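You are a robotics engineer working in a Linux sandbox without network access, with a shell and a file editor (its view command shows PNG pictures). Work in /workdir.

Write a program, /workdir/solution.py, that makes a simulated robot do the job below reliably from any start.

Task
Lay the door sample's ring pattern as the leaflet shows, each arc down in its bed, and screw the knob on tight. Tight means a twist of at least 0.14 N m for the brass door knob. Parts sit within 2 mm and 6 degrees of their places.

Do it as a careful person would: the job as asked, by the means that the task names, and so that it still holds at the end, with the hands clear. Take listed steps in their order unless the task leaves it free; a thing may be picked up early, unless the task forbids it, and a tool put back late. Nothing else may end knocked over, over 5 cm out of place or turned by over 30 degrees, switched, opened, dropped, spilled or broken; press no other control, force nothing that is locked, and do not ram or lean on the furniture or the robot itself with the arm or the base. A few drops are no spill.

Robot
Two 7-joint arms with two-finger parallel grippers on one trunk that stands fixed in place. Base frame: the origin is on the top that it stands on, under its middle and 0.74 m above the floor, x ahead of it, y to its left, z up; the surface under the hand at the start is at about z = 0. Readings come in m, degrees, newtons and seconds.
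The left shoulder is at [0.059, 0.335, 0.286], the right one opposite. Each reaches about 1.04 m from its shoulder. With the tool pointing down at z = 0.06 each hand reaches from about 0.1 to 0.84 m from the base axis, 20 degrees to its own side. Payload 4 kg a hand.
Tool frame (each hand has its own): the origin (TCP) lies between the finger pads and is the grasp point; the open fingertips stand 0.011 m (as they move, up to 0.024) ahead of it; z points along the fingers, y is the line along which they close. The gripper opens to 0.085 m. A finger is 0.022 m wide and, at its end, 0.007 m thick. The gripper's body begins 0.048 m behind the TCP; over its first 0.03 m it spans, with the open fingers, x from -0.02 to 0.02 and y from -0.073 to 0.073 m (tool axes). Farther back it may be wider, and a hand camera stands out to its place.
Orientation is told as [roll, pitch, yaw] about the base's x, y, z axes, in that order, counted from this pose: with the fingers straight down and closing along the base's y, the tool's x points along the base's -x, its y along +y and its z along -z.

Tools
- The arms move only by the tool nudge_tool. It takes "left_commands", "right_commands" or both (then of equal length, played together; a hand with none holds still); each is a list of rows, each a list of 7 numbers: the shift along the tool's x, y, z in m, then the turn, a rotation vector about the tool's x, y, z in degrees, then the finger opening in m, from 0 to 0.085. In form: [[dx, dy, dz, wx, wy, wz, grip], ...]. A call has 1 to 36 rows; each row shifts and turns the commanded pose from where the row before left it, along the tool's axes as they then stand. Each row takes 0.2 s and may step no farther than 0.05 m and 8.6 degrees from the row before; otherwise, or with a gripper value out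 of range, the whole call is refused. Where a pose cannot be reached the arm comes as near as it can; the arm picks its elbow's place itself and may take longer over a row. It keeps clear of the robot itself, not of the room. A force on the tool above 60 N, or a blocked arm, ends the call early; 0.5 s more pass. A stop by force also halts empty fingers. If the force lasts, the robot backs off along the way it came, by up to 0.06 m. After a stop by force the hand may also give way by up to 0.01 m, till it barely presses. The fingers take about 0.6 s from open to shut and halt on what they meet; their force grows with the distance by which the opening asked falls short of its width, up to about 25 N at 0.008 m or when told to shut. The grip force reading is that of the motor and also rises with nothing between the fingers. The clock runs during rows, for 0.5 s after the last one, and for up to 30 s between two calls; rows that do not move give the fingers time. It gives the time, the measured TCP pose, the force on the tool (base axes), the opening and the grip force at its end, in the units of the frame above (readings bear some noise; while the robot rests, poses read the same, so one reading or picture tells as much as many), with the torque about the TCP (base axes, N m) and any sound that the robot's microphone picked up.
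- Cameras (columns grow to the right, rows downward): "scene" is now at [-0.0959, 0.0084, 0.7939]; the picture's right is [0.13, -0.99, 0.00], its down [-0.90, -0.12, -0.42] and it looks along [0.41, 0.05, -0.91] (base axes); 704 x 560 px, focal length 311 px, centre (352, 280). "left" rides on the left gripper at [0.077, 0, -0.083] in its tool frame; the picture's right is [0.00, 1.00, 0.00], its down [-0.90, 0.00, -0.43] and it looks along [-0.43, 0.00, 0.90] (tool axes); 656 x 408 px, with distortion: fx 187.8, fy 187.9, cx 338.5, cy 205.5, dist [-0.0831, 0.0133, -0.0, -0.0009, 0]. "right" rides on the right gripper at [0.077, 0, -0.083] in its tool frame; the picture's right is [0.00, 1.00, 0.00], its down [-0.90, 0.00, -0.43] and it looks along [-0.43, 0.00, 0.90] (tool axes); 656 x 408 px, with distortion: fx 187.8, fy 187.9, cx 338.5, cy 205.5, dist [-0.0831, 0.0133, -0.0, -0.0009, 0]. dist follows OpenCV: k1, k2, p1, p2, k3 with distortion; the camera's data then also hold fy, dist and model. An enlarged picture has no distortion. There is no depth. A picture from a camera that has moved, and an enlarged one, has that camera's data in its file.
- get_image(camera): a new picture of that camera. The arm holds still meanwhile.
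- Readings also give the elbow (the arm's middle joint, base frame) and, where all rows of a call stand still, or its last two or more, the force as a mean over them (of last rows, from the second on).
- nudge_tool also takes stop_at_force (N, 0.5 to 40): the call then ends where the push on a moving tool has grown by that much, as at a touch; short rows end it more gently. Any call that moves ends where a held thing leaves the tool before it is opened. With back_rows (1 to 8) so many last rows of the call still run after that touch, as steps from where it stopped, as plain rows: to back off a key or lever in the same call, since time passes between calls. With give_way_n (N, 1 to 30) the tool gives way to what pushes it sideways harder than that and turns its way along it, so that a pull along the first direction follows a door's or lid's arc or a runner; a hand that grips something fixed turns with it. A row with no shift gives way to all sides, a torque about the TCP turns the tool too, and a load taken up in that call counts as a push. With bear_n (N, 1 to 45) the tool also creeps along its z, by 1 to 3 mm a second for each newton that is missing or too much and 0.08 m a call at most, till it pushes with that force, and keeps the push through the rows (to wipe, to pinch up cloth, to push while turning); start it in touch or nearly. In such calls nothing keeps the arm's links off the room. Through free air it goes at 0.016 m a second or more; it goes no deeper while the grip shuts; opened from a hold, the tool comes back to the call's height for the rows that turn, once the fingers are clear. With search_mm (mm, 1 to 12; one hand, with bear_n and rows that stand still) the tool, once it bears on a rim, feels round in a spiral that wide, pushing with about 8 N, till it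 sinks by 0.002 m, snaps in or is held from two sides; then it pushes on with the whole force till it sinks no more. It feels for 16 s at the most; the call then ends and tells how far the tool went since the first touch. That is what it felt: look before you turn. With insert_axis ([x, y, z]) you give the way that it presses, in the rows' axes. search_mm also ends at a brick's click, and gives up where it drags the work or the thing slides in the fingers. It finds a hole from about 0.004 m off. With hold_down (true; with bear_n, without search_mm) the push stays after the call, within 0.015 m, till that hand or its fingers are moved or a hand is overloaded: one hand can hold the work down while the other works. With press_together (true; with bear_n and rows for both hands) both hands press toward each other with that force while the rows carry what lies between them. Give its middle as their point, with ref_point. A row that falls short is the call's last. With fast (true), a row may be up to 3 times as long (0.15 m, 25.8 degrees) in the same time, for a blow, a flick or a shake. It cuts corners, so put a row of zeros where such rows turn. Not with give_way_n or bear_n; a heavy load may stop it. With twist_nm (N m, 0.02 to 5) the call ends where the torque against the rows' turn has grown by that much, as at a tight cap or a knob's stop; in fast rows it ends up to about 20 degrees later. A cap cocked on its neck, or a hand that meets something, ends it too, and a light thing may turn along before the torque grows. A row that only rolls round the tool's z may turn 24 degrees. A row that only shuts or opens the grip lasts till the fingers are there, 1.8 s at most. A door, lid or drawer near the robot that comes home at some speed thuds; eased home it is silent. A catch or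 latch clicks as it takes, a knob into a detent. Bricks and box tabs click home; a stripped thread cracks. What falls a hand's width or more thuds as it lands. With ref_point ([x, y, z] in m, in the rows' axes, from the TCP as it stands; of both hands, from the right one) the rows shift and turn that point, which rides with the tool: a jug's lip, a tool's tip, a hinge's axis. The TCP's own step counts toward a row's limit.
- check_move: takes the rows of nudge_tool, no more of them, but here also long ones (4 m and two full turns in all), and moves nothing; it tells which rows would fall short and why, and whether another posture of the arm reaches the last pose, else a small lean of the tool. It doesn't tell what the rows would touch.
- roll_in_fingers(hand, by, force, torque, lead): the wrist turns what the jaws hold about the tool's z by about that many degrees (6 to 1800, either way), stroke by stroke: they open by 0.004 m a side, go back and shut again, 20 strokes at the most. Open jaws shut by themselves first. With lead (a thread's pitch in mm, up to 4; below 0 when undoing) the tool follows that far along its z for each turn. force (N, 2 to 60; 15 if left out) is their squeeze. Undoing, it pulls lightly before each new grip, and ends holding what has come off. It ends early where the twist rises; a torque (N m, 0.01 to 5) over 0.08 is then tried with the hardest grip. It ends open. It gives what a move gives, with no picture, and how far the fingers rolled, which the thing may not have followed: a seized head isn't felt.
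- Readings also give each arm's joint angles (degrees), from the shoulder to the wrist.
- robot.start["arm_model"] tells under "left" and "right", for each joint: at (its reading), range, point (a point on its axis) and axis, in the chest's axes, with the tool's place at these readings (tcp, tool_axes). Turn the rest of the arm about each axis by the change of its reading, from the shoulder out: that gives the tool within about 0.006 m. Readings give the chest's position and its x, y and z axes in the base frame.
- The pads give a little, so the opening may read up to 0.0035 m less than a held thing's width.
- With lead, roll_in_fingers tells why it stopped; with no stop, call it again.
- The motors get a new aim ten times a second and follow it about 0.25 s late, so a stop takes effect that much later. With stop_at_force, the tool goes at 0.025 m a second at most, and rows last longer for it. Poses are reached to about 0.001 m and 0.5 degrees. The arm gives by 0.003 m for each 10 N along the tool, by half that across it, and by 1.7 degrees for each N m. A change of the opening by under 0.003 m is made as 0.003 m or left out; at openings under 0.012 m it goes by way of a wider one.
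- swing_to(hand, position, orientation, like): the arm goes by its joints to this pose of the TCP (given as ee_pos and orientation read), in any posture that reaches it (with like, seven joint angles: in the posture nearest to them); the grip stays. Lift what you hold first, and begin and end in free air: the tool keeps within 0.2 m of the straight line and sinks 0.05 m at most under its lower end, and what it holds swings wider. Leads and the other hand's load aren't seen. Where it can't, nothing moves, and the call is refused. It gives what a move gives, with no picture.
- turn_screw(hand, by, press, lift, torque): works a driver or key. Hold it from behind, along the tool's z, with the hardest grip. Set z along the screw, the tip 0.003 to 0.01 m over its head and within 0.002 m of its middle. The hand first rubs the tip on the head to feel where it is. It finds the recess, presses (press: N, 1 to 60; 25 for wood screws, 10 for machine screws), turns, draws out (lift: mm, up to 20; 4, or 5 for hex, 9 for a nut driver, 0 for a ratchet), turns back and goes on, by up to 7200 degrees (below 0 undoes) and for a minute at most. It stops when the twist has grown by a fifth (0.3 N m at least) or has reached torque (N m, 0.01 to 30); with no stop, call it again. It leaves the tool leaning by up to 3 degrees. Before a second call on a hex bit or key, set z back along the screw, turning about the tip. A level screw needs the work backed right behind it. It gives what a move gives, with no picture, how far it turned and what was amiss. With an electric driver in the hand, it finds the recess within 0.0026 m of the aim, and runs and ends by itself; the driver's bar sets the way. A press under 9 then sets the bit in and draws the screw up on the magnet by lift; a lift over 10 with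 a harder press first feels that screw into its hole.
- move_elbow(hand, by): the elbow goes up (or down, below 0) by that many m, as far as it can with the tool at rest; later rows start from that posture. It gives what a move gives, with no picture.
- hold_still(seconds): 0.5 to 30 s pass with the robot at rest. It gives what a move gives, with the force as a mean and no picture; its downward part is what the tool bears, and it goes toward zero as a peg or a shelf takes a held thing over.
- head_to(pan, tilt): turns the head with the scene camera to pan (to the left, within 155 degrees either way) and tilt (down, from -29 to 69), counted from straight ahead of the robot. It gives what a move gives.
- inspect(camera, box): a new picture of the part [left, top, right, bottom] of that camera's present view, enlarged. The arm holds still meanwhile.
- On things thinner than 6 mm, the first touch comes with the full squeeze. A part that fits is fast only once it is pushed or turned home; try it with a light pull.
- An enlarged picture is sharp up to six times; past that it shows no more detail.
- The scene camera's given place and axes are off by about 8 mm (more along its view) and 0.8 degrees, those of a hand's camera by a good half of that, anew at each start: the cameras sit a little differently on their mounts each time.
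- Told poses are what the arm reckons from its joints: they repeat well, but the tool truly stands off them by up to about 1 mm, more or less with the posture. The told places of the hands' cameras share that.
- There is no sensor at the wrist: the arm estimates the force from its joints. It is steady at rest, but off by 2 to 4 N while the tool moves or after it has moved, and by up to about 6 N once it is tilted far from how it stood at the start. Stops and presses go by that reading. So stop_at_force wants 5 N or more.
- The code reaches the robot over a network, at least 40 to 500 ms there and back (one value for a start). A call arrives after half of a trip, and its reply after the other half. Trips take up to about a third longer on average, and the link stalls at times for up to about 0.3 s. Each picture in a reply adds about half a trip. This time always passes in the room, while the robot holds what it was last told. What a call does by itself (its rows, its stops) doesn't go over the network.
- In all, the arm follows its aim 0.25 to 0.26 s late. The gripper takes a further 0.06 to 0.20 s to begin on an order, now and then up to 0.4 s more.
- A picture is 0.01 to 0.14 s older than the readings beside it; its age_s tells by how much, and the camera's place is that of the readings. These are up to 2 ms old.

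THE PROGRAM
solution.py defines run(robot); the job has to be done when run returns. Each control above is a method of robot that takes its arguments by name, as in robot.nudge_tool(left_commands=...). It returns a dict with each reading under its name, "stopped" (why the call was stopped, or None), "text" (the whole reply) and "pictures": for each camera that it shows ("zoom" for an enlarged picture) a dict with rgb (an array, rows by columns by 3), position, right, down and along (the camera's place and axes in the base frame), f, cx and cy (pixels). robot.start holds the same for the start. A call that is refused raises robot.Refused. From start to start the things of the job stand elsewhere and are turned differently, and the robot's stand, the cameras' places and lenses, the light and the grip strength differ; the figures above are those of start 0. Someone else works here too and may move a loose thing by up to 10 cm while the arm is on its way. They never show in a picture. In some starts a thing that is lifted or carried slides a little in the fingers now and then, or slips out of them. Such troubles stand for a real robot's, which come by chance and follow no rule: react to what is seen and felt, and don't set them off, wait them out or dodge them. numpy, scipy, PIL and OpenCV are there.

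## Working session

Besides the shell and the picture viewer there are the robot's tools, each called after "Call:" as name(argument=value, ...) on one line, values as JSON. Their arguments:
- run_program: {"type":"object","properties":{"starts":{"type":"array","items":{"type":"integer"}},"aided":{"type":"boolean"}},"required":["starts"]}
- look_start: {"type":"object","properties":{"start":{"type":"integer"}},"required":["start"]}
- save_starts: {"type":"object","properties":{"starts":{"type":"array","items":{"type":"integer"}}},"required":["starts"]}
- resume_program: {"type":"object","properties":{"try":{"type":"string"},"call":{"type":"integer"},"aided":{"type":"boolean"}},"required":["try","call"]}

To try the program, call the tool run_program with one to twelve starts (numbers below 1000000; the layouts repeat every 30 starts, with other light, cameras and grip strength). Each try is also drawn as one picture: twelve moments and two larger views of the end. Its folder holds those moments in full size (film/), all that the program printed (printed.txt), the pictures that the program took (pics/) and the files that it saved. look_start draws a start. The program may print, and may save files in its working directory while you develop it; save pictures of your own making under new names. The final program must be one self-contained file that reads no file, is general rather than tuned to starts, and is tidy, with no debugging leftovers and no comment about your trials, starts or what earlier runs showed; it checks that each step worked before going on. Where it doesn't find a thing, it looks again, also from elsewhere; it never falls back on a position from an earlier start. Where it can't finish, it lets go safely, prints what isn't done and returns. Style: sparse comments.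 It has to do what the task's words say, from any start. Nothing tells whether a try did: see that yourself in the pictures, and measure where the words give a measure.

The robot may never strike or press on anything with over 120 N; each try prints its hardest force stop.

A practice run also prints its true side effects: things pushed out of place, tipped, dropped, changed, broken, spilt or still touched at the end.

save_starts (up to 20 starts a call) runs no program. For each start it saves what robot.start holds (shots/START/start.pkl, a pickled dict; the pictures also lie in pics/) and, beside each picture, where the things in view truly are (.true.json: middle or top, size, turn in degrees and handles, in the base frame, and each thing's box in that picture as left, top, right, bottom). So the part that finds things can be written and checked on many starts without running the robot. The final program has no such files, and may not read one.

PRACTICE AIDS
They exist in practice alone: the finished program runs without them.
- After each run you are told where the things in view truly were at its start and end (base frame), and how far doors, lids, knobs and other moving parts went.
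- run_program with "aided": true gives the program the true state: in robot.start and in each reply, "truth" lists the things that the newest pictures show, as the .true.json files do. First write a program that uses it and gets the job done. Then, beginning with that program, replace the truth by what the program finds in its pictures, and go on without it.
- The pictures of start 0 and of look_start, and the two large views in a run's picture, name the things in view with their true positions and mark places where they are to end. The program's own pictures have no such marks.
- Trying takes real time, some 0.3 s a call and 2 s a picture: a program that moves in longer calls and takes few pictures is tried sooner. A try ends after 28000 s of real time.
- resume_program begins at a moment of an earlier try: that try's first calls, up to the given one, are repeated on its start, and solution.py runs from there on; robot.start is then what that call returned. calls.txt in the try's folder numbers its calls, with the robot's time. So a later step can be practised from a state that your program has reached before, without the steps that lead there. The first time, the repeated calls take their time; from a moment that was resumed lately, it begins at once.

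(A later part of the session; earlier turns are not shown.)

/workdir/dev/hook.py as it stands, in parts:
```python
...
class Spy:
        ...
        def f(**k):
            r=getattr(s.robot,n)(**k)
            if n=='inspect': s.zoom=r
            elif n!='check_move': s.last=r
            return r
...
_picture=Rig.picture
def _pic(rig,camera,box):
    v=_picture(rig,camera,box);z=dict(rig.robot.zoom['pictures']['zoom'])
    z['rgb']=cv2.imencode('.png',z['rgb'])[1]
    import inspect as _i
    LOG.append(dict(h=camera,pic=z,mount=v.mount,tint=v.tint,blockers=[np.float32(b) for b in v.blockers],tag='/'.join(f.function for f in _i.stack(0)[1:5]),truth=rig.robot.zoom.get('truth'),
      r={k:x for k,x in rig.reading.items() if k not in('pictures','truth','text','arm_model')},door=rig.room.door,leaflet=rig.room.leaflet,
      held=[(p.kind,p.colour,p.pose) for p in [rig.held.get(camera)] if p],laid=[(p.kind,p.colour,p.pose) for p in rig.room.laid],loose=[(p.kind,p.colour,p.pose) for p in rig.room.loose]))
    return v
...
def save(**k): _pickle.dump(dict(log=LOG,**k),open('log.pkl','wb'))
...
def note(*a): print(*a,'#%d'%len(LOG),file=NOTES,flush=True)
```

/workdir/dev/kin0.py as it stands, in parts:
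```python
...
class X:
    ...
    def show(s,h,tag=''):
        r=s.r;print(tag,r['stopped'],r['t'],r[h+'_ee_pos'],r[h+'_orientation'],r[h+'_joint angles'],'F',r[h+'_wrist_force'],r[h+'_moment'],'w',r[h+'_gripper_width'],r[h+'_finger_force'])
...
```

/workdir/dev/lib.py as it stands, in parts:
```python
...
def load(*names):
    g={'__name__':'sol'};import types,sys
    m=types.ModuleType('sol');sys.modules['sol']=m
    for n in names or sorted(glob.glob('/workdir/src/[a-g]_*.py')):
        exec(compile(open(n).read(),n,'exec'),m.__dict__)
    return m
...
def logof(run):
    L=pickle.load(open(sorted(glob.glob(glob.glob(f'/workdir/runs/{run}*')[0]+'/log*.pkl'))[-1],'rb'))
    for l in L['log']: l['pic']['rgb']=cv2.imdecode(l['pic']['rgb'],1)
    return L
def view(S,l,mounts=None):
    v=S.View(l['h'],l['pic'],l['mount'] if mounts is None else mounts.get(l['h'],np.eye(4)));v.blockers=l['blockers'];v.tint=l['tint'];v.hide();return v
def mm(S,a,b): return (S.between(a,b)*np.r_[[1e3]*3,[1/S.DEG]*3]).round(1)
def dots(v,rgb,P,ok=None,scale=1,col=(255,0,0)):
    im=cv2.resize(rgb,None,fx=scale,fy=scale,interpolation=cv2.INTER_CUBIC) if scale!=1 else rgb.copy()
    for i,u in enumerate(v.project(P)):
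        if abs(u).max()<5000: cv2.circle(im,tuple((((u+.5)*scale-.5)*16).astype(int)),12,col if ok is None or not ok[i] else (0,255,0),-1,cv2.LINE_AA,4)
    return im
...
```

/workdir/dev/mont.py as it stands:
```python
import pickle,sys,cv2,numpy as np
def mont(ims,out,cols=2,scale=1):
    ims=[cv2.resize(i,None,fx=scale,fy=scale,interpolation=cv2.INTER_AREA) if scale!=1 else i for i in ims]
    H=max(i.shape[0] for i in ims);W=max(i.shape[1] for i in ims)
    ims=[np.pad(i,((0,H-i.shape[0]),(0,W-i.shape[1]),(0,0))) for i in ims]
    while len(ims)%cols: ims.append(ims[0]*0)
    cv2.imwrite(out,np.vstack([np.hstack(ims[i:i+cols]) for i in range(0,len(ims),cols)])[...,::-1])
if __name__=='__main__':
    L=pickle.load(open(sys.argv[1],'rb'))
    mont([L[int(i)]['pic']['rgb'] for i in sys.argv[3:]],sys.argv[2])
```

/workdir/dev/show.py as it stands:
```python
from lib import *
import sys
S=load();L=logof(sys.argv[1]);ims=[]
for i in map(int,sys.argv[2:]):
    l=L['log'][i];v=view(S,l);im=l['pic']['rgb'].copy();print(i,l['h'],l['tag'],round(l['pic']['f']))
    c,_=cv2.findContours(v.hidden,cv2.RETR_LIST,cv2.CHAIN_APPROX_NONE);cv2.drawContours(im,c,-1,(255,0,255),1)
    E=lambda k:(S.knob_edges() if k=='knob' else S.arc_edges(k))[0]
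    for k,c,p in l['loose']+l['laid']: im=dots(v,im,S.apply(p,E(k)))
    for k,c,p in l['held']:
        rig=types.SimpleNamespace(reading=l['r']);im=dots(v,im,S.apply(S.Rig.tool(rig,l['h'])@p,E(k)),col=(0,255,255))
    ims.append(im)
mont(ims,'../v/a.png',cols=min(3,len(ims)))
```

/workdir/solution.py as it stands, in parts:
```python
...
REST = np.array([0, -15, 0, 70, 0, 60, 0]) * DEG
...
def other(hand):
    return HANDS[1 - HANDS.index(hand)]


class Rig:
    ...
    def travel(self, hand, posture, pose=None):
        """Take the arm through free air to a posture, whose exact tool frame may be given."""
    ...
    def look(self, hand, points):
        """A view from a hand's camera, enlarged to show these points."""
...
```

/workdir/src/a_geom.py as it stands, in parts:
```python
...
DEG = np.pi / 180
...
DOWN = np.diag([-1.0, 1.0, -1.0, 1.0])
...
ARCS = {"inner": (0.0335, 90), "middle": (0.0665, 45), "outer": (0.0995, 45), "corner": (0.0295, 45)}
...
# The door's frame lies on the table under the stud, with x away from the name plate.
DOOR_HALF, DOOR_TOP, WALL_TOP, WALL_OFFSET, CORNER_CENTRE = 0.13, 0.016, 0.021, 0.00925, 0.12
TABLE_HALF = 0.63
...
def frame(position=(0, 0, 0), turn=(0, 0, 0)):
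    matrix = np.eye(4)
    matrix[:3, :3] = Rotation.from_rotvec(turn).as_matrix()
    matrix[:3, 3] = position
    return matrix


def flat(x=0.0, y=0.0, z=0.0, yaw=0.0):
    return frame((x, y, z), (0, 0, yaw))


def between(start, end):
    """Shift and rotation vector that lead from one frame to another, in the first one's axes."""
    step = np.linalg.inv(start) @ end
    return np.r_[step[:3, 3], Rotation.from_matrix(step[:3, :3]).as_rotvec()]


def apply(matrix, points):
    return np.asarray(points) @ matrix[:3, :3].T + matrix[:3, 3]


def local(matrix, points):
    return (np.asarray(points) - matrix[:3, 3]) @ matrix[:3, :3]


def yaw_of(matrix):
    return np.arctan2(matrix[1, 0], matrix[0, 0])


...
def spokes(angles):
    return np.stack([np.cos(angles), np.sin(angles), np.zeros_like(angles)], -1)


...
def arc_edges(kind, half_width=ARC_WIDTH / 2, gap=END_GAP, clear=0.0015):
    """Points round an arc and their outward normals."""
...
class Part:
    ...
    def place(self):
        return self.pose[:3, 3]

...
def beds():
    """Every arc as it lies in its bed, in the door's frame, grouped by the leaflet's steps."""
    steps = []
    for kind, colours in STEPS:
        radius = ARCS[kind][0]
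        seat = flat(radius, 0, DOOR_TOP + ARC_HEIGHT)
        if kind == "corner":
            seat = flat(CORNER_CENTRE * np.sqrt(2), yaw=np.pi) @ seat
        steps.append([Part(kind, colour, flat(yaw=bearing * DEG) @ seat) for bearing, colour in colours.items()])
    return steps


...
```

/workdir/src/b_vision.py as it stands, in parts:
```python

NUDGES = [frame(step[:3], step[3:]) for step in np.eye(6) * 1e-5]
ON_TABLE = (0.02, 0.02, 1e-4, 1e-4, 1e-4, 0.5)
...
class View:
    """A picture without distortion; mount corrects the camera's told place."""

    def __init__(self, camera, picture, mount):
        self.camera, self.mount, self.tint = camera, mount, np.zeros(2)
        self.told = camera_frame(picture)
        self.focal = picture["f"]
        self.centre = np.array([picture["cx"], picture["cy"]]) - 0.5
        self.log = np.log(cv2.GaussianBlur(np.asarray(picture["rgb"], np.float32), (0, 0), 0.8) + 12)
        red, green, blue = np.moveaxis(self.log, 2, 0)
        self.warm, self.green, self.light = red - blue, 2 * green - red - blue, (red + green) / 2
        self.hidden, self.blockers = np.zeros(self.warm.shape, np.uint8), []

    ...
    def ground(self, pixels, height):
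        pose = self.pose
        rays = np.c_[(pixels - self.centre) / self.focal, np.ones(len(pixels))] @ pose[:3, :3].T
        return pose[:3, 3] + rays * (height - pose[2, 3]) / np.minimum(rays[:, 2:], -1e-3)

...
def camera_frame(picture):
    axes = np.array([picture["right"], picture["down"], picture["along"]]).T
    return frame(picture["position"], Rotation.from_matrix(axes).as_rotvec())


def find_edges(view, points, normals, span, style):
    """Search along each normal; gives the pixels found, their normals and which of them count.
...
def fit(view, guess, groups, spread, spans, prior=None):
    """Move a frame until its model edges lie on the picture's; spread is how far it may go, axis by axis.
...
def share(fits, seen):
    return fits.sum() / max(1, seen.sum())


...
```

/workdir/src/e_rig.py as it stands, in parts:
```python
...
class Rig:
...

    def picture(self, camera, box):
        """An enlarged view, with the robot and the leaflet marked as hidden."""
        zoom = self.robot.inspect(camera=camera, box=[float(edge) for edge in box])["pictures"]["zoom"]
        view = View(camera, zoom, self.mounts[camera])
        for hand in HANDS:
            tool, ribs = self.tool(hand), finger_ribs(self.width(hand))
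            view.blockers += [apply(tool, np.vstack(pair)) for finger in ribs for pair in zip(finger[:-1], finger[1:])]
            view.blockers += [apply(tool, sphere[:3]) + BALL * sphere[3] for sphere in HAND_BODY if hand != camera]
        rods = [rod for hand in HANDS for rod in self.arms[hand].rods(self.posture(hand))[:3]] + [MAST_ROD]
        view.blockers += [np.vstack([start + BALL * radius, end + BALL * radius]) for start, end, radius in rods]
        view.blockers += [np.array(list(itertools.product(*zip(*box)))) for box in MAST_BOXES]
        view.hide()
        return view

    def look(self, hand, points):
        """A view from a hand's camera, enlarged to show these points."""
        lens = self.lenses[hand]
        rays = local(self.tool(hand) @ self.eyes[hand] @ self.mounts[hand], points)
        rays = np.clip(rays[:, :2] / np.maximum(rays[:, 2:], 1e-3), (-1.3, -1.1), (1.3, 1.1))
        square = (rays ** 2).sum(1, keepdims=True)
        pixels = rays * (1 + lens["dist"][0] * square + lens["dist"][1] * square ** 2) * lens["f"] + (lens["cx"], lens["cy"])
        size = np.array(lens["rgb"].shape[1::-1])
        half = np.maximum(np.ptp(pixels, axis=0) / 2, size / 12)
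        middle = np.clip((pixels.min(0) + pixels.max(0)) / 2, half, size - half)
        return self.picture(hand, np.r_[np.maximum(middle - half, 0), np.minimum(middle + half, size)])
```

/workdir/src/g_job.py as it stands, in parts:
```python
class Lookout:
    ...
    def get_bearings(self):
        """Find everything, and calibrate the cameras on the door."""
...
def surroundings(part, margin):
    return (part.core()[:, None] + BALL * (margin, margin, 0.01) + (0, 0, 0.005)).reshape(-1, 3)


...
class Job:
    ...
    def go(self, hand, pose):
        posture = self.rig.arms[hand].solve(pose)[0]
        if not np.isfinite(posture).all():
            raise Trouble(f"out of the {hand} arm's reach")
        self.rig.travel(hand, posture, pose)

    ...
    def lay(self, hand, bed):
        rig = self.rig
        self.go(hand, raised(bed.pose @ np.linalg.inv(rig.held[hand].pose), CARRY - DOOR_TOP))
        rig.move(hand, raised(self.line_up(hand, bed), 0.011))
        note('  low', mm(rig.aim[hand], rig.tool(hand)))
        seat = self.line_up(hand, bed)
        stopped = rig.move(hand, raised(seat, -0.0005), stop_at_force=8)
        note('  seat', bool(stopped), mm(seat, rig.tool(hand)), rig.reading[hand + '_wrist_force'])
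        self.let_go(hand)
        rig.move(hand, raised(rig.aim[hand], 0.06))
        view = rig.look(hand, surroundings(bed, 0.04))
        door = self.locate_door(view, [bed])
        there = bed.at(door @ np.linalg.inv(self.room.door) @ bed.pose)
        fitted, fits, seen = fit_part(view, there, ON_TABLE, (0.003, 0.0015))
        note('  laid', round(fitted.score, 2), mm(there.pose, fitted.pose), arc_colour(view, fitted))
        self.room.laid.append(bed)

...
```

View /workdir/v/a.png

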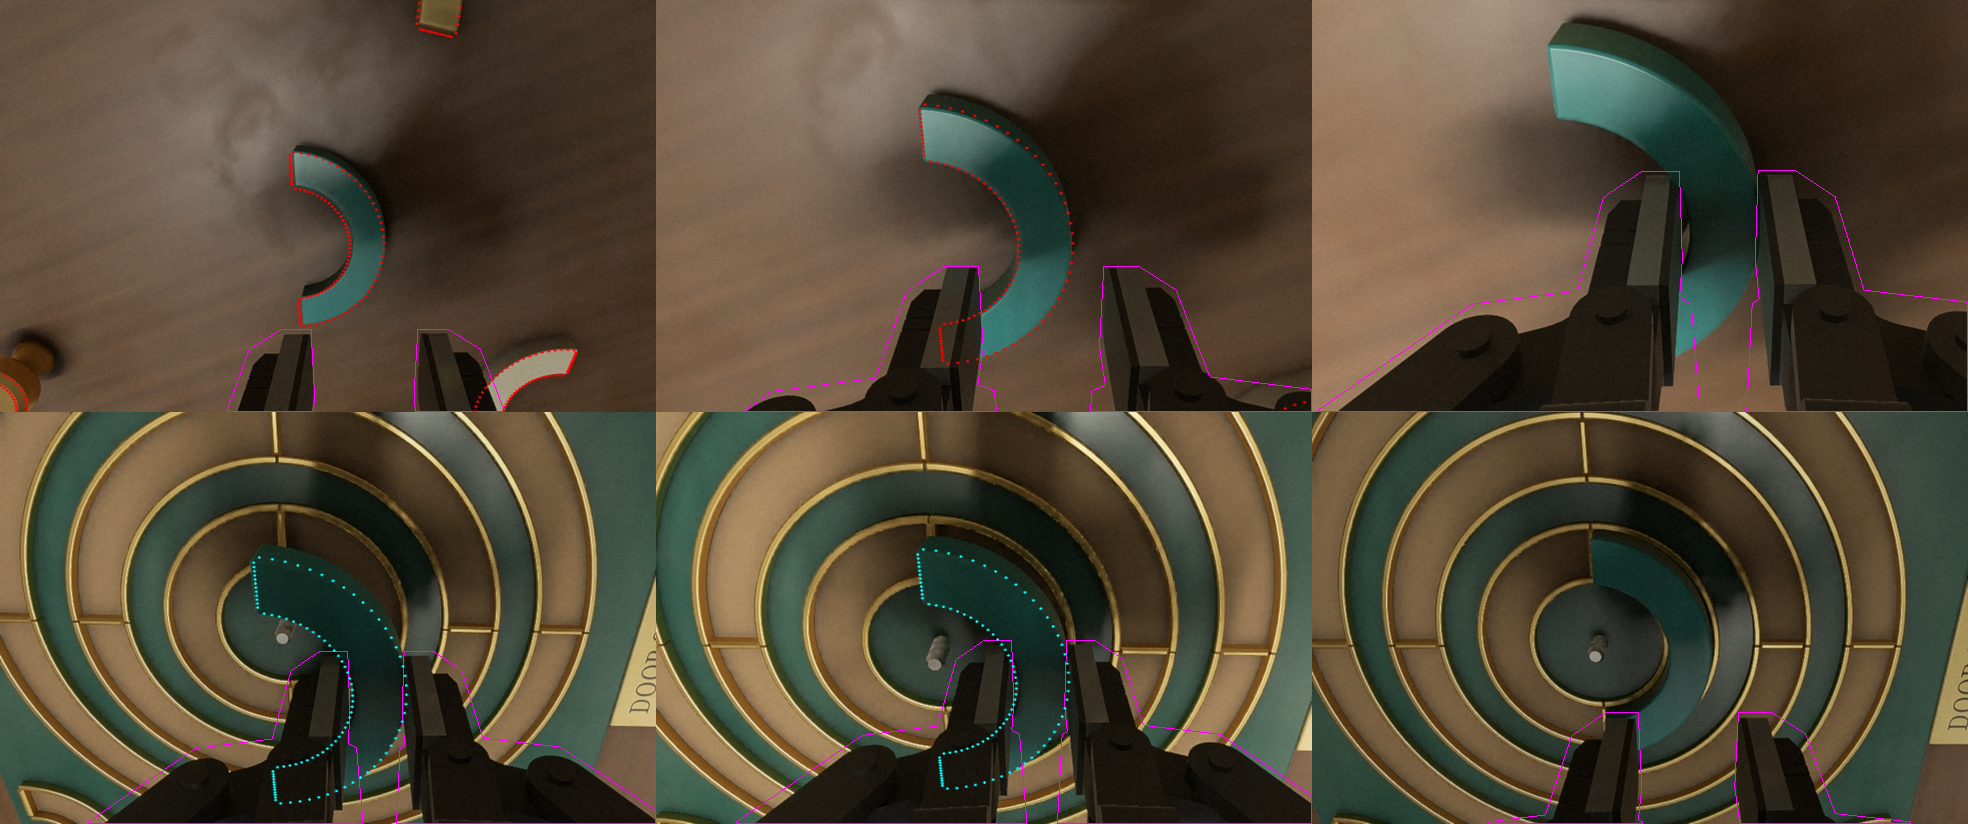

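```bash
cd /workdir; sed -n '44,58p' runs/012_start0/calls.txt | cut -c1-150; ls runs/012_start0 runs/012_start0/film; python3 - <<'E'
import sys;sys.path.insert(0,'/workdir/dev')
from lib import *
L=logof('012');S=load()
for i in (16,17,18,19): print([t for t in L['log'][i]['truth'] if 'teal inner' in t['name']])
print(L['door'][:2,3],S.yaw_of(L['door'])/S.DEG,{c:mm(S,np.eye(4),m) for c,m in L['mounts'].items()})
E
```

```text
44 110.1 s nudge_tool
45 110.5 s inspect
46 112.5 s nudge_tool
47 113.8 s nudge_tool
48 115.5 s nudge_tool
49 116.0 s inspect
50 118.8 s nudge_tool
51 123.5 s swing_to
52 128.0 s swing_to
53 128.4 s inspect
54 130.4 s nudge_tool
55 130.8 s inspect
56 132.3 s nudge_tool
57 133.8 s nudge_tool
58 135.1 s nudge_tool
runs/012_start0:
calls.txt
film
film.png
log.pkl
notes.txt
pics
printed.txt
solution.py

runs/012_start0/film:
00_0s.png
01_17s.png
02_29s.png
03_45s.png
04_58s.png
05_72s.png
06_78s.png
07_92s.png
08_104s.png
09_116s.png
10_130s.png
11_148s.png
[{'name': 'teal inner arc', 'centre': [0.339, 0.001, 0.057], 'size': [0.082, 0.039, 0.014], 'yaw': 92.0, 'tilt': 0, 'foot_top_z': [0.05, 0.064]}]
[{'name': 'teal inner arc', 'centre': [0.339, 0.0, 0.034], 'size': [0.082, 0.039, 0.014], 'yaw': 92.0, 'tilt': 0, 'foot_top_z': [0.027, 0.041]}]
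[{'name': 'teal inner arc', 'centre': [0.339, 0.0, 0.025], 'size': [0.082, 0.039, 0.014], 'yaw': 90.0, 'tilt': 0, 'foot_top_z': [0.018, 0.032]}]
[{'name': 'teal inner arc', 'centre': [0.339, 0.0, 0.025], 'size': [0.082, 0.039, 0.014], 'yaw': 90.0, 'tilt': 0, 'foot_top_z': [0.018, 0.032]}]
[0.36085404 0.00052752] 0.07624184972938332 {'left': array([-1.2,  2.9,  2.1, -0.2, -0.1, -0. ]), 'right': array([-0.8,  2.7, -8.7, -0.2,  0.1,  0.2]), 'scene': array([ 1.7,  0.1,  7.4,  0.1,  0.3, -0.1])}
```

```bash
cd /workdir; sed -i 's/DOOR_TOP + ARC_HEIGHT)/BED_FLOOR + ARC_HEIGHT)/; s/^DOOR_HALF, DOOR_TOP, WALL_TOP, WALL_OFFSET, CORNER_CENTRE = 0.13, 0.016, 0.021/DOOR_HALF, DOOR_TOP, BED_FLOOR, WALL_TOP, WALL_OFFSET, CORNER_CENTRE = 0.13, 0.016, 0.018, 0.021/' src/a_geom.py; sed -i 's/CARRY - DOOR_TOP/CARRY - BED_FLOOR/' src/g_job.py
cat > dev/x3.py <<'E'
def run(robot):
    import traceback
    job=Job(Spy(robot));rig=job.rig;room=job.room
    try:
        job.lookout.get_bearings()
        h='right'
        # tilted views of the door fix its height
        for yaw,pitch in ((0,35),(180,35),(0,-25),(90,35)):
            pose=room.door@flat(-.03,0,.02,yaw*DEG)@DOWN@frame(turn=(0,pitch*DEG,0))@flat(z=-.09)
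            try: job.go(h,pose)
            except Trouble as e: note(e);continue
            rig.look(h,apply(room.door,spokes(np.arange(8)*np.pi/4)*.11+(0,0,DOOR_TOP)))
            rig.look(h,apply(room.door,spokes(np.arange(8)*np.pi/4)*.02+(0,0,DOOR_TOP)))
            note('door',yaw,pitch)
        for name,c in (('cream inner arc',None),('gold middle arc',(.44,-.44)),('teal inner arc',None),('cream corner arc',(.475,.25)),('gold outer arc',(.34,.27)),('brass knob',None)):
            p=min([p for p in room.loose if p.name==name],key=lambda p:0 if c is None else np.linalg.norm(p.place[:2]-c))
            h='left' if p.place[1]>0 else 'right';rig.travel(other(h),REST)
            for yaw in (0,90,180,270):
                pose=p.pose@flat(-.008,0,.05,yaw*DEG)@DOWN@flat(-.02)
                try: job.go(h,pose)
                except Trouble as e: continue
                rig.look(h,surroundings(p,.012));note(name,yaw)
    except Exception: print(traceback.format_exc()[-900:])
    save(door=job.room.door,mounts=job.rig.mounts,leaflet=job.room.leaflet)
E
cat src/[a-g]_*.py dev/hook.py dev/x3.py > solution.py
```

```text
(no output)
```

Call:
run_program(starts=[0], aided=true)

```text
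start 0: the program ran to its end; ended at 295 s after 84 calls; force stops 0; side effects: none; picture: runs/013_start0/film.png
truly, at the start (base frame, m): cream inner arc middle [0.208, -0.43, 0.007], turned -31.0 degrees; teal inner arc middle [0.325, -0.379, 0.007], turned 160.0 degrees; gold middle arc middle [0.439, -0.443, 0.007], turned -167.0 degrees; cream middle arc middle [0.199, -0.273, 0.007], turned 76.0 degrees; gold middle arc middle [0.442, -0.219, 0.007], turned -72.0 degrees; cream middle arc middle [0.516, -0.089, 0.007], turned 77.0 degrees; teal outer arc middle [0.268, 0.242, 0.007], turned -89.0 degrees; gold outer arc middle [0.06, 0.17, 0.007], turned -87.0 degrees; teal outer arc middle [0.593, 0.408, 0.007], turned 47.0 degrees; gold outer arc middle [0.344, 0.267, 0.007], turned -103.0 degrees; cream corner arc middle [0.397, 0.403, 0.007], turned 127.0 degrees; cream corner arc middle [0.122, 0.041, 0.007], turned -89.0 degrees; cream corner arc middle [0.475, 0.251, 0.007], turned -21.0 degrees; cream corner arc middle [0.158, 0.514, 0.007], turned -31.0 degrees; brass door knob middle [0.319, -0.202, 0.019], turned -48.0 degrees; door sample leaflet middle [0.659, 0.027, 0.133], turned -91.0 degrees
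truly, at the end (base frame, m): cream inner arc middle [0.208, -0.43, 0.007], turned -31.0 degrees; teal inner arc middle [0.325, -0.379, 0.007], turned 160.0 degrees; gold middle arc middle [0.439, -0.443, 0.007], turned -167.0 degrees; cream middle arc middle [0.199, -0.273, 0.007], turned 76.0 degrees; gold middle arc middle [0.442, -0.219, 0.007], turned -72.0 degrees; cream middle arc middle [0.516, -0.089, 0.007], turned 77.0 degrees; teal outer arc middle [0.268, 0.242, 0.007], turned -89.0 degrees; gold outer arc middle [0.06, 0.17, 0.007], turned -87.0 degrees; teal outer arc middle [0.593, 0.408, 0.007], turned 47.0 degrees; gold outer arc middle [0.344, 0.267, 0.007], turned -103.0 degrees; cream corner arc middle [0.397, 0.403, 0.007], turned 127.0 degrees; cream corner arc middle [0.122, 0.041, 0.007], turned -89.0 degrees; cream corner arc middle [0.475, 0.251, 0.007], turned -21.0 degrees; brass door knob middle [0.319, -0.202, 0.019], turned -48.0 degrees; door sample leaflet middle [0.659, 0.027, 0.133], turned -91.0 degrees
```

```bash
cd /workdir/dev; cat ../runs/013_start0/notes.txt | tr '\n' ';'; python3 - <<'E'
from lib import *
L=logof('013');mont([L['log'][i]['pic']['rgb'] for i in (14,18,21,25,29,33)],'../v/a.png',cols=3)
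print([round(l['pic']['f']) for l in L['log'][13:]])
E
```

```text
door 0 35 #15;door 180 35 #17;door 0 -25 #19;door 90 35 #21;gold middle arc 0 #22;gold middle arc 90 #23;gold middle arc 180 #24;gold middle arc 270 #25;teal inner arc 0 #26;teal inner arc 180 #27;teal inner arc 270 #28;cream corner arc 0 #29;cream corner arc 90 #30;cream corner arc 180 #31;gold outer arc 90 #32;gold outer arc 180 #33;gold outer arc 270 #34;brass knob 0 #35;brass knob 90 #36;brass knob 180 #37;brass knob 270 #38;[355, 1110, 391, 1107, 576, 1115, 369, 1108, 882, 585, 922, 582, 1044, 1115, 728, 1114, 1048, 1111, 366, 618, 369, 1115, 1112, 1111, 1111]
```

View /workdir/v/a.png

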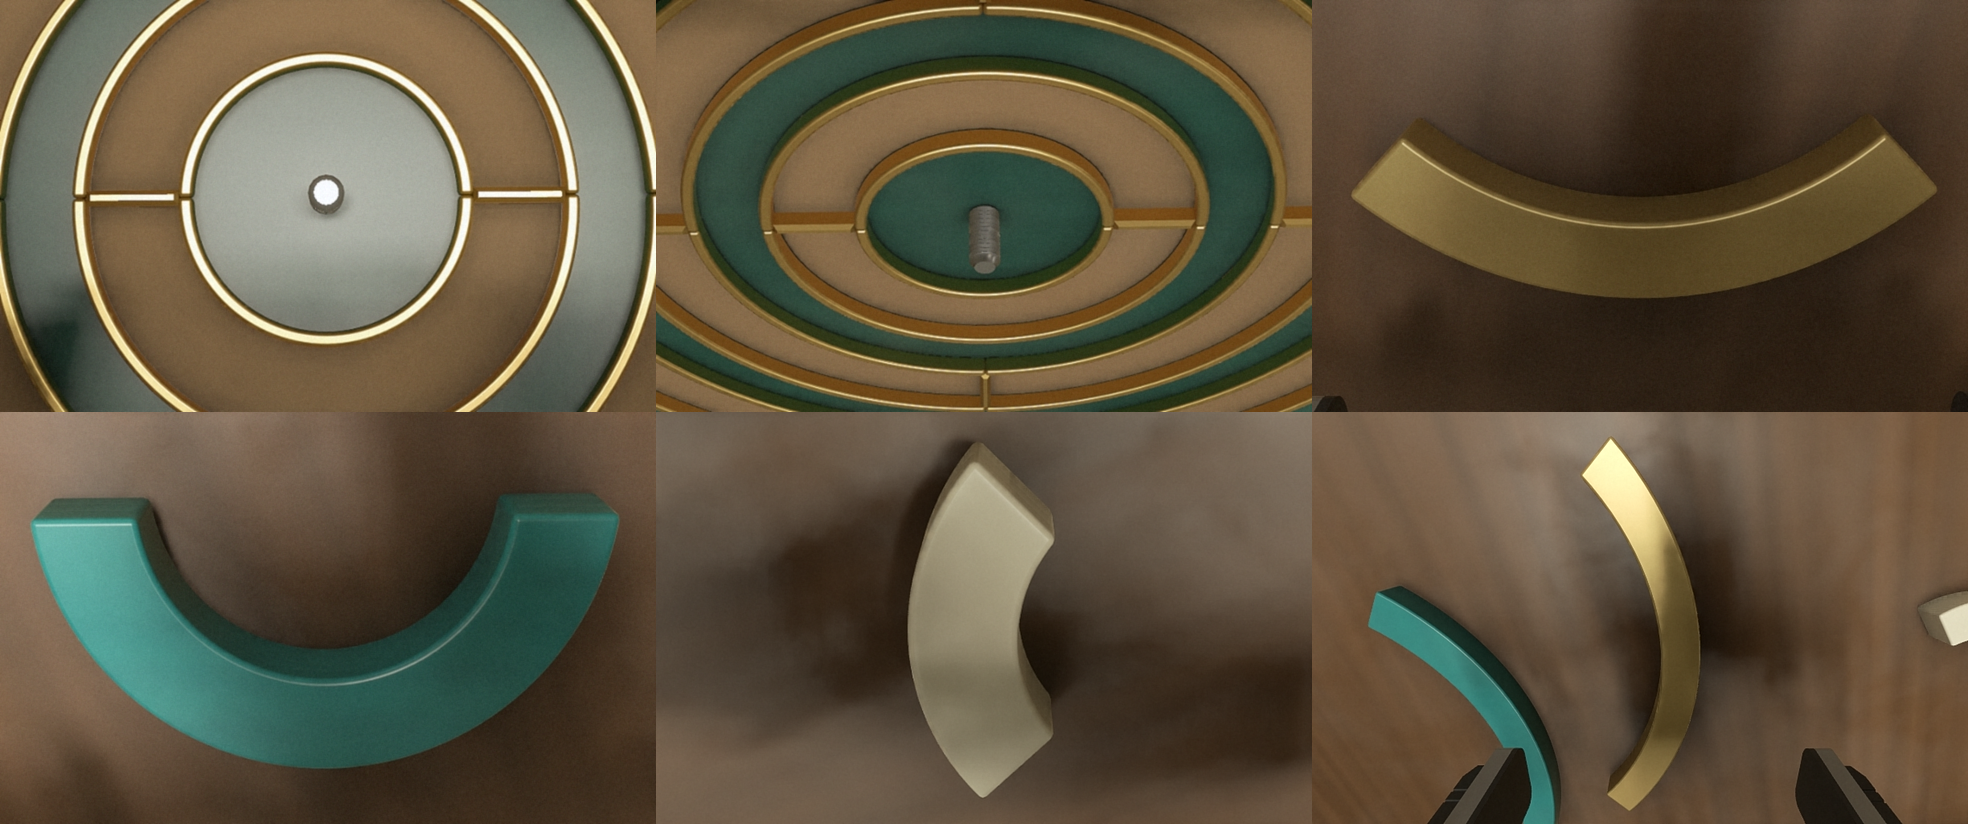

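```bash
cd /workdir; python3 - <<'E'
p='src/b_vision.py';s=open(p).read()
i=s.index("    def __init__(self, camera, picture, mount):");j=s.index("        red, green, blue")
s=s[:i]+'''    def __init__(self, camera, picture, mount, distance=1.0):
        self.camera, self.mount, self.tint = camera, mount, np.zeros(2)
        self.told = camera_frame(picture)
        scale = min(1.0, distance / picture["f"] / FINEST_PIXEL)
        self.focal = picture["f"] * scale
        self.centre = np.array([picture["cx"], picture["cy"]]) * scale - 0.5
        rgb = cv2.resize(np.asarray(picture["rgb"], np.float32), None, fx=scale, fy=scale, interpolation=cv2.INTER_AREA)
        self.log = np.log(cv2.GaussianBlur(rgb, (0, 0), 0.8) + 12)
'''+s[j:]
s=s.replace("NUDGES = [","FINEST_PIXEL = 0.00025\nNUDGES = [")
open(p,'w').write(s)
p='src/e_rig.py';s=open(p).read()
s=s.replace("def picture(self, camera, box):","def picture(self, camera, box, distance=1.0):").replace("View(camera, zoom, self.mounts[camera])","View(camera, zoom, self.mounts[camera], distance)")
s=s.replace("        rays = np.clip(rays[:, :2]","        distance = max(0.05, rays[:, 2].mean())\n        rays = np.clip(rays[:, :2]").replace("np.minimum(middle + half, size)])","np.minimum(middle + half, size)], distance)")
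open(p,'w').write(s)
p='dev/hook.py';s=open(p).read()
s=s.replace("def _pic(rig,camera,box):","def _pic(rig,camera,box,distance=1.0):").replace("_picture(rig,camera,box)","_picture(rig,camera,box,distance)").replace("dict(h=camera,","dict(h=camera,dist=distance,")
open(p,'w').write(s)
p='dev/lib.py';s=open(p).read()
s=s.replace("mounts.get(l['h'],np.eye(4)));","mounts.get(l['h'],np.eye(4)),l.get('dist',1.0));")
s=s.replace("    im=cv2.resize(rgb,None,fx=scale,fy=scale,interpolation=cv2.INTER_CUBIC) if scale!=1 else rgb.copy()\n","    im=cv2.resize(rgb,None,fx=scale,fy=scale,interpolation=cv2.INTER_CUBIC) if scale!=1 else rgb.copy()\n    scale=im.shape[1]/v.hidden.shape[1]\n")
open(p,'w').write(s)
p='dev/show.py';s=open(p).read()
s=s.replace("cv2.findContours(v.hidden,","cv2.findContours(cv2.resize(v.hidden,im.shape[1::-1]),")
open(p,'w').write(s)
E
cd dev; cat > t10.py <<'E'
from lib import *
from scipy.optimize import least_squares
S=load();D=S.DEG;L=logof('013');G=L['log']
# wall height from upright + tilted views
sight=[]
for i in (10,11,12,13,15,17,19):
    v=view(S,G[i],L['mounts']);d,f,s=S.fit(v,L['door'],[S.WALLS],(.005,.005,.005,.01,.01,.01),(.003,.002));sight.append((v,np.linalg.inv(v.pose)@d));print(i,mm(S,L['door'],d),f.sum(),s.sum())
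def res(x): return np.concatenate([S.between(S.flat(*x[:4]),v.told@S.frame(x[4:7],x[7:])@s)*np.r_[[1e3]*3,[100]*3] for v,s in sight])
r=least_squares(res,np.r_[L['door'][:3,3],np.zeros(7)],x_scale=.01);print((r.x*1e3).round(1),np.abs(r.fun).max().round(2))
E
python3 t10.py
```

```text
10 [-0.1 -0.1 -0.2  0.2 -0.2  0. ] 648 648
11 [-0.  -0.2 -0.3  0.1 -0.   0. ] 649 649
12 [-0.4  0.  -0.2 -0.  -0.   0. ] 641 641
13 [-0.5 -0.  -0.1  0.  -0.3  0. ] 475 490
15 [-0.2 -0.4  0.   0.1  0.1  0.1] 592 594
17 [-0.5 -0.1  0.1 -0.1 -0.2 -0. ] 490 502
19 [-0.6 -0.6  0.2  0.2 -0.1  0.1] 550 550
[ 3.606e+02  3.000e-01  0.000e+00  1.000e+00 -1.300e+00  3.300e+00
 -8.700e+00 -9.000e-01  3.500e+00  5.400e+00] 0.39
```

```bash
cd /workdir/dev; cat > t10.py <<'E'
from lib import *
from scipy.optimize import least_squares
import sys
S=load();D=S.DEG;L=logof('013');G=L['log'];style=sys.argv[1];rows=[]
for name,c,idx in (('gold middle',(.44,-.44),(21,22,23,24)),('teal inner',(.325,-.38),(25,26,27)),('cream corner',(.475,.25),(28,29,30)),('gold outer',(.34,.27),(31,32,33))):
    k,col,P=min(G[idx[0]]['loose'],key=lambda p:np.linalg.norm(p[2][:2,3]-c));E=S.arc_edges(k);obs=[];poses=[]
    for i in idx:
        G[i]['dist']=.145;v=view(S,G[i]);p,f,s=S.fit(v,P,[(*E,style)],S.ON_TABLE,(.004,.002,.0012));poses.append(p)
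        pts=S.apply(p,E[0]);N=E[1]@p[:3,:3].T;u,a,g,_=S.find_edges(v,pts,N,.0015,style)
        X=v.ground(u,.014);ray=pts-v.pose[:3,3];obs.append((X,g,(ray[:,:2]*N[:,:2]).sum(1)/-ray[:,2]))
    end=np.zeros(104,bool);end[40:52]=end[92:]=1
    def off(x,X): return ((S.local(P@S.flat(x[0],x[1],0,x[2]),X)-E[0])*E[1]).sum(1)*1e3
    r=least_squares(lambda x:np.concatenate([(off(x,X)-np.where(end,x[3],x[4]))[g] for X,g,t in obs]),np.zeros(5),loss='soft_l1',f_scale=.2,x_scale=[.001,.001,.01,1,1])
    C=P@S.flat(r.x[0],r.x[1],0,r.x[2]);print(name,'end',r.x[3].round(2),'side',r.x[4].round(2),[mm(S,C,p)[[0,1,5]].tolist() for p in poses])
    for X,g,t in obs: rows+=list(np.c_[off(r.x,X),t,end][g])
R=np.array(rows)
for e in (0,1): print(e,[(b,int(m.sum()),np.percentile(R[m,0],[15,50,85]).round(2).tolist()) for b in (-.6,-.4,-.2,0,.2,.4,.6) for m in [(R[:,2]==e)&(abs(R[:,1]-b)<.1)] if m.sum()>8])
E
python3 t10.py first; python3 t10.py strongest
```

```text
gold middle end -0.44 side -0.57 [[-0.5, 0.5, -0.6], [-0.4, 0.2, 0.7], [0.3, -0.4, -1.1], [0.0, -0.1, -1.2]]
teal inner end -0.27 side -0.55 [[-0.4, 0.5, -0.5], [1.0, -0.3, 0.9], [0.1, -0.9, -0.3]]
cream corner end -0.13 side -0.06 [[-0.3, 0.2, -0.1], [0.0, -0.1, -0.0], [0.5, 0.2, -0.1]]
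gold outer end -0.72 side -0.44 [[0.5, 0.1, 0.5], [-0.1, -1.4, -0.2], [-0.2, -0.5, -0.9]]
0 [(-0.4, 138, [-0.54, -0.02, 0.35]), (-0.2, 211, [-0.6, -0.1, 0.41]), (0, 214, [-0.77, -0.19, 0.15]), (0.2, 178, [-0.9, -0.57, -0.07]), (0.4, 183, [-1.13, -0.64, -0.39]), (0.6, 83, [-1.28, -0.87, -0.44])]
1 [(-0.2, 60, [-0.21, 0.03, 0.32]), (0, 48, [-0.47, -0.08, 0.44]), (0.2, 48, [-0.73, -0.53, -0.02]), (0.4, 36, [-0.68, -0.42, -0.14]), (0.6, 71, [-1.12, -0.8, -0.46])]
gold middle end -0.5 side -0.31 [[-0.3, 0.2, 0.2], [-0.3, 0.2, 0.7], [0.8, -0.5, 0.1], [0.0, -0.1, -1.2]]
teal inner end -0.52 side -0.15 [[-0.6, 0.5, 0.9], [1.1, -0.8, 0.6], [0.5, 0.7, -0.1]]
cream corner end -0.1 side -0.01 [[-0.4, 0.3, -0.2], [0.0, -0.0, -0.0], [0.5, 0.2, -0.2]]
gold outer end -0.75 side -0.34 [[0.4, 0.0, 0.6], [0.4, -0.7, -0.5], [-0.3, -0.7, -0.9]]
0 [(-0.4, 138, [-0.19, 0.2, 0.43]), (-0.2, 210, [-0.1, 0.32, 0.65]), (0, 218, [-0.49, -0.01, 0.62]), (0.2, 179, [-0.91, -0.46, -0.01]), (0.4, 195, [-1.02, -0.63, -0.34]), (0.6, 90, [-0.99, -0.72, -0.49])]
1 [(-0.2, 60, [-0.02, 0.03, 1.05]), (0, 48, [-0.54, -0.17, 0.36]), (0.2, 48, [-0.72, -0.64, -0.51]), (0.4, 36, [-0.7, -0.39, -0.12]), (0.6, 71, [-1.37, -0.9, -0.57])]
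```

```bash
cd /workdir/dev; cat > t11.py <<'E'
from lib import *
S=load();D=S.DEG;L=logof('013');G=L['log']
def groups(v,P,k,style,bottom,ins,out):
    pts,N=S.arc_edges(k);ray=S.local(P,v.pose[:3,3])-pts;t=(ray*N).sum(1)/ray[:,2]
    top=pts+N*np.interp(t,(-.1,.2),(out,-ins))[:,None]
    g=[(top,N,style)]
    if bottom and (t>.15).sum()>6: g.append(((pts-(0,0,.0135))[t>.15],N[t>.15],'strongest'))
    return g
for style,bottom,ins,out in (('first',0,0,0),('first',0,.0007,0),('strongest',0,.0007,.0001),('first',1,.0007,0),('strongest',1,.0007,.0001),('strongest',1,.0009,-.0001)):
    res=[];sh=[]
    for name,c,idx in (('gold middle',(.44,-.44),(21,22,23,24)),('teal inner',(.325,-.38),(25,26,27)),('cream corner',(.475,.25),(28,29,30)),('gold outer',(.34,.27),(31,32,33))):
        k,col,P=min(G[idx[0]]['loose'],key=lambda p:np.linalg.norm(p[2][:2,3]-c));poses=[]
        for i in idx:
            G[i]['dist']=.145;v=view(S,G[i]);p=S.fit(v,P,groups(v,P,k,'first',0,ins,out),S.ON_TABLE,(.004,.002))[0]
            p,f,s=S.fit(v,p,groups(v,p,k,style,bottom,ins,out),S.ON_TABLE,(.0015,.001));poses.append(p);sh.append(S.share(f,s))
        C=P@S.flat(*np.insert(np.mean([S.between(P,p)[[0,1,5]] for p in poses],0),2,0))
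        res.append([(np.round(S.between(C,p)[5]/D,1),np.round((S.local(v.pose,p[:3,3])*0+S.local(view(S,G[i]).pose,p[:3,3])-S.local(view(S,G[i]).pose,C[:3,3]))[:2]*1e3,1)) for p,i in zip(poses,idx)])
    print(style,bottom,ins,'yaw rms',[round(np.sqrt(np.mean([r[0]**2 for r in R])),2).item() for R in res],'cam xy mean',[np.mean([r[1] for r in R],0).round(2).tolist() for R in res],'sd',np.mean([np.std([r[1] for r in R],0) for R in res],0).round(2),'share',np.round([min(sh),np.mean(sh)],2))
E
python3 t11.py
```

```text
first 0 0 yaw rms [0.74, 0.57, 0.06, 0.57] cam xy mean [[0.3, -0.15], [0.23, -0.23], [0.0, -0.33], [0.0, 0.23]] sd [0.27 0.31] share [0.53 0.74]
first 0 0.0007 yaw rms [0.71, 0.49, 0.29, 0.83] cam xy mean [[0.18, -0.55], [0.13, -0.7], [-0.03, -0.67], [0.0, 0.13]] sd [0.25 0.27] share [0.54 0.77]
strongest 0 0.0007 yaw rms [0.8, 0.42, 0.13, 0.53] cam xy mean [[0.12, -0.55], [0.6, -0.93], [0.03, -0.73], [-0.2, -0.23]] sd [0.22 0.28] share [0.59 0.86]
first 1 0.0007 yaw rms [0.63, 0.49, 0.73, 0.79] cam xy mean [[0.18, -0.48], [0.13, -0.73], [0.0, -0.6], [0.0, 0.17]] sd [0.25 0.24] share [0.51 0.74]
strongest 1 0.0007 yaw rms [0.78, 0.29, 0.5, 0.53] cam xy mean [[0.2, -0.5], [0.43, -0.87], [0.1, -0.7], [-0.17, -0.27]] sd [0.24 0.2 ] share [0.63 0.75]
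strongest 1 0.0009 yaw rms [0.49, 0.66, 0.22, 0.66] cam xy mean [[0.13, -0.7], [-0.07, -0.77], [0.0, -0.7], [-0.07, 0.1]] sd [0.21 0.23] share [0.43 0.69]
```

```bash
cd /workdir/dev; cat > t12.py <<'E'
from lib import *
S=load();D=S.DEG;L=logof('013');G=L['log'];ims=[]
for c,i in (((.44,-.44),22),((.44,-.44),24),((.34,.27),32),((.325,-.38),26)):
    k,col,P=min(G[i]['loose'],key=lambda p:np.linalg.norm(p[2][:2,3]-c));G[i]['dist']=.145;v=view(S,G[i]);E=S.arc_edges(k)
    p,f,s=S.fit(v,P,[(*E,'first')],S.ON_TABLE,(.004,.002,.0012))
    p2,f2,s2=S.fit(v,p,[(*E,'first')],S.ANYHOW,(.002,.0012));print(f.sum(),s.sum(),f2.sum(),mm(S,p,p2),G[i]['r'][G[i]['h']+'_orientation'])
    im=dots(v,G[i]['pic']['rgb'],S.apply(p,E[0]),f,scale=1.4)
    u,a,g,_=S.find_edges(v,S.apply(p,E[0]),E[1]@p[:3,:3].T,.0012,'first');sc=im.shape[1]/v.hidden.shape[1]
    for x in u[g]: cv2.circle(im,tuple((((x+.5)*sc-.5)*16).astype(int)),12,(0,0,255),-1,cv2.LINE_AA,4)
    ims.append(im)
mont(ims,'../v/a.png',cols=2)
E
python3 t12.py
```

```text
73 104 94 [ 0.3  0.1 -3.4  2.7 -0.  -0.5] [0.0, -0.1, 13.0]
78 104 83 [ 0.2 -0.3 -3.7 -1.8  1.7  0.9] [0.0, 0.1, -167.3]
55 104 83 [-1.   3.9 -3.2  0.1 -5.   1.7] [0.1, -0.1, 166.6]
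70 104 71 [-0.3 -0.5 -0.7  1.6  0.4 -0.9] [-0.2, 0.1, 69.7]
```

View /workdir/v/a.png

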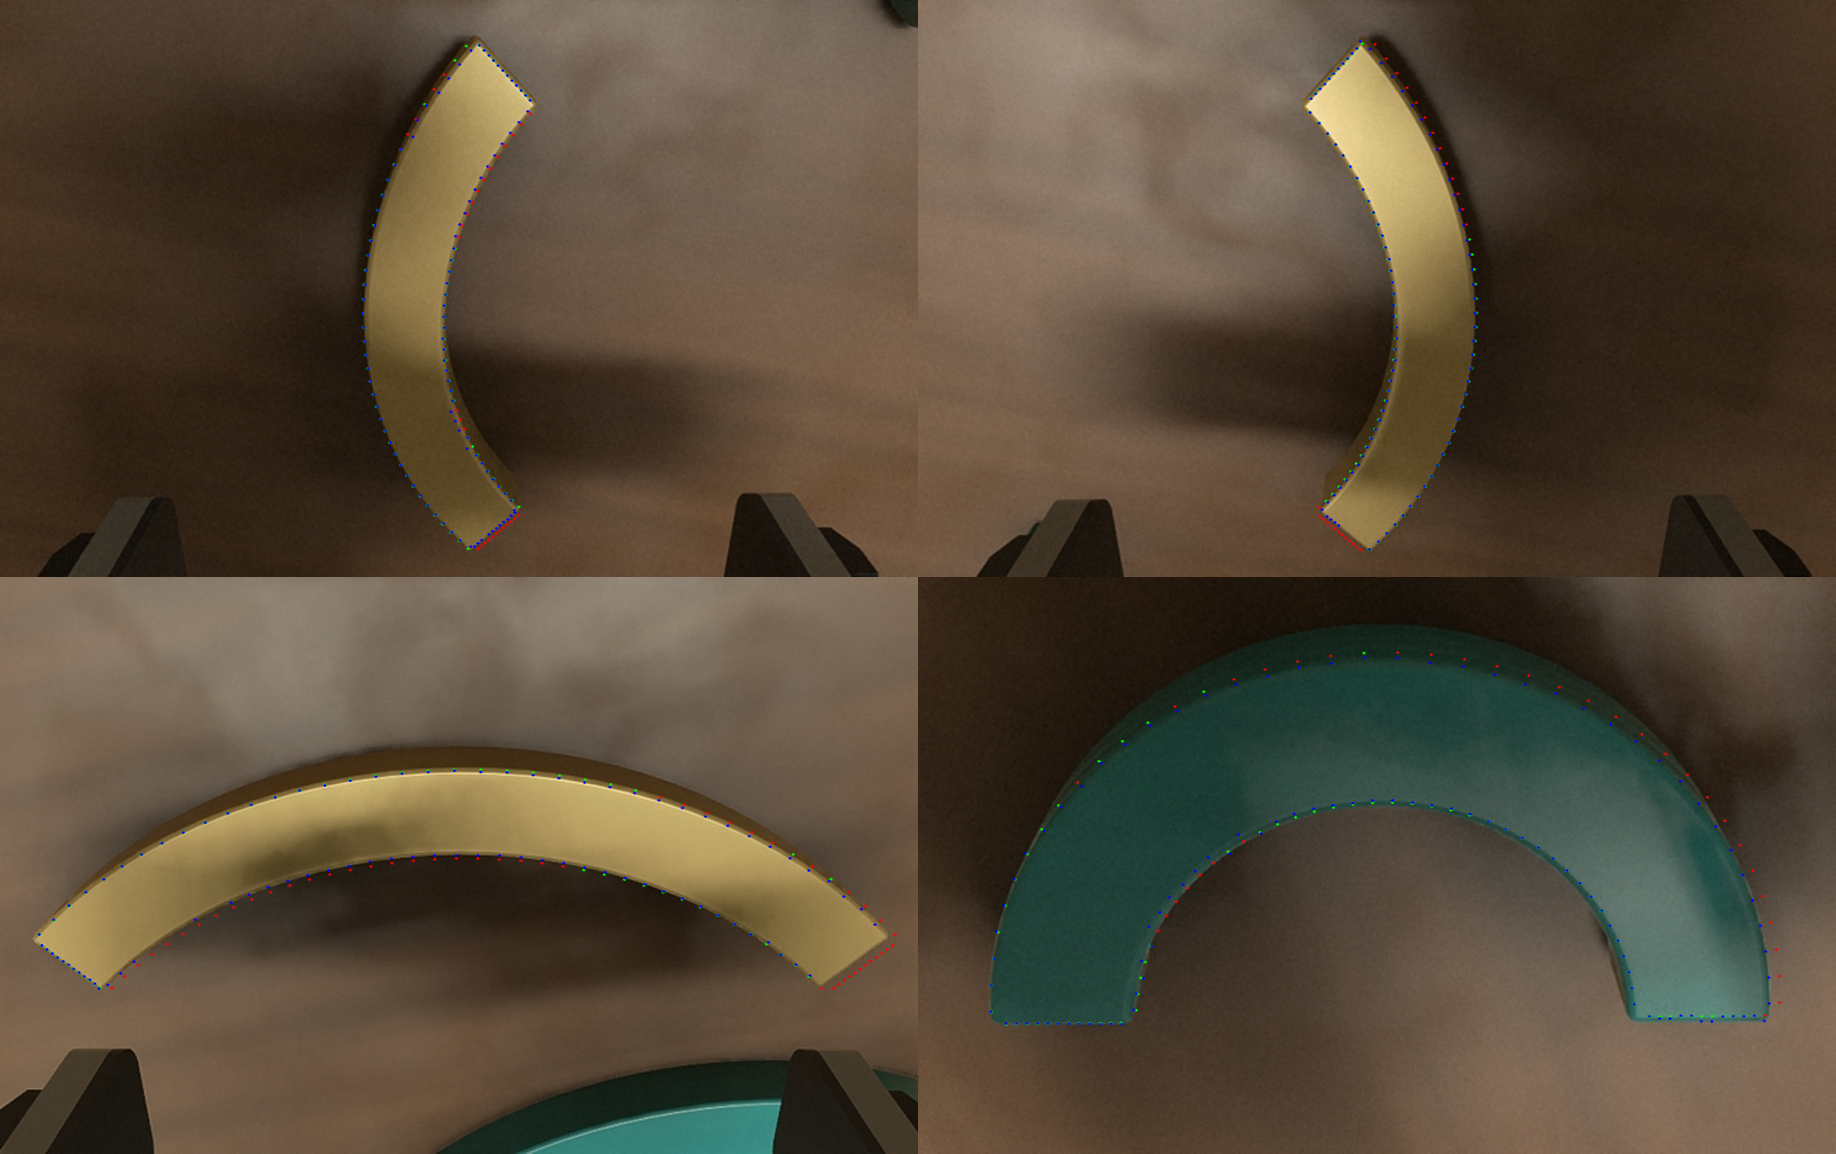

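```bash
cd /workdir/dev; cat > t13.py <<'E'
from lib import *
from scipy.optimize import least_squares
import sys
S=load();D=S.DEG;L=logof('013');G=L['log']
for style in ('first','strongest'):
  for name,c,idx in (('gold middle',(.44,-.44),(21,22,23,24)),('teal inner',(.325,-.38),(25,26,27)),('cream corner',(.475,.25),(28,29,30)),('gold outer',(.34,.27),(31,32,33))):
    k,col,P=min(G[idx[0]]['loose'],key=lambda p:np.linalg.norm(p[2][:2,3]-c));R,half=S.ARCS[k];V=[]
    for i in idx: G[i]['dist']=.145;V.append(view(S,G[i]))
    x=np.zeros(3*len(V)+4);end=np.zeros(104,bool);end[40:52]=end[92:]=1;side=np.where(np.arange(104)<52,-1,1)
    E=S.arc_edges(k)
    def model(x,j):
        p=P@S.flat(x[4+3*j]/1e3,x[5+3*j]/1e3,0,x[6+3*j]*D);ray=S.local(p,V[j].pose[:3,3])-E[0];t=(ray*E[1]).sum(1)/ray[:,2]
        o=np.where(end,x[0],np.where(side<0,x[1],x[2]))-x[3]*np.interp(t,(-.1,.2),(0,1))
        return S.apply(p,E[0]+E[1]*o[:,None]/1e3),E[1]@p[:3,:3].T
    for span in (.004,.003,.002,.0015):
        obs=[S.find_edges(v,*model(x,j),span,style if span<.003 else 'first') for j,v in enumerate(V)]
        f=lambda x:np.concatenate([(((v.ground(o[0],.014)-model(x,j)[0])*model(x,j)[1]).sum(1)*1e3)[o[2]] for j,(v,o) in enumerate(zip(V,obs))])
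        r=least_squares(f,x,loss='soft_l1',f_scale=.3);x=r.x
    X=x[4:].reshape(-1,3);print(style,name,'end,in,out,facing',x[:4].round(2),'mad',np.median(abs(r.fun)).round(2),'sd',X.std(0).round(2))
E
python3 t13.py
```

```text
first gold middle end,in,out,facing [ 0.46  0.67 -1.14  1.01] mad 0.17 sd [0.81 0.45 0.25]
first teal inner end,in,out,facing [-0.03 -0.3  -0.81  0.29] mad 0.18 sd [0.62 0.02 0.46]
first cream corner end,in,out,facing [ 0.23  0.37 -0.3   0.25] mad 0.05 sd [0.47 0.23 0.05]
first gold outer end,in,out,facing [-0.5 -0.1 -0.8 -0.1] mad 0.18 sd [0.17 0.05 0.18]
strongest gold middle end,in,out,facing [-0.25  0.07 -0.44  0.15] mad 0.11 sd [0.55 0.36 0.34]
strongest teal inner end,in,out,facing [-0.06 -0.09 -0.53 -0.1 ] mad 0.16 sd [0.63 0.37 0.41]
strongest cream corner end,in,out,facing [-0.11 -0.1   0.44  0.49] mad 0.07 sd [0.59 0.33 0.2 ]
strongest gold outer end,in,out,facing [-0.35  0.11 -0.89 -0.23] mad 0.17 sd [0.16 0.03 0.14]
```

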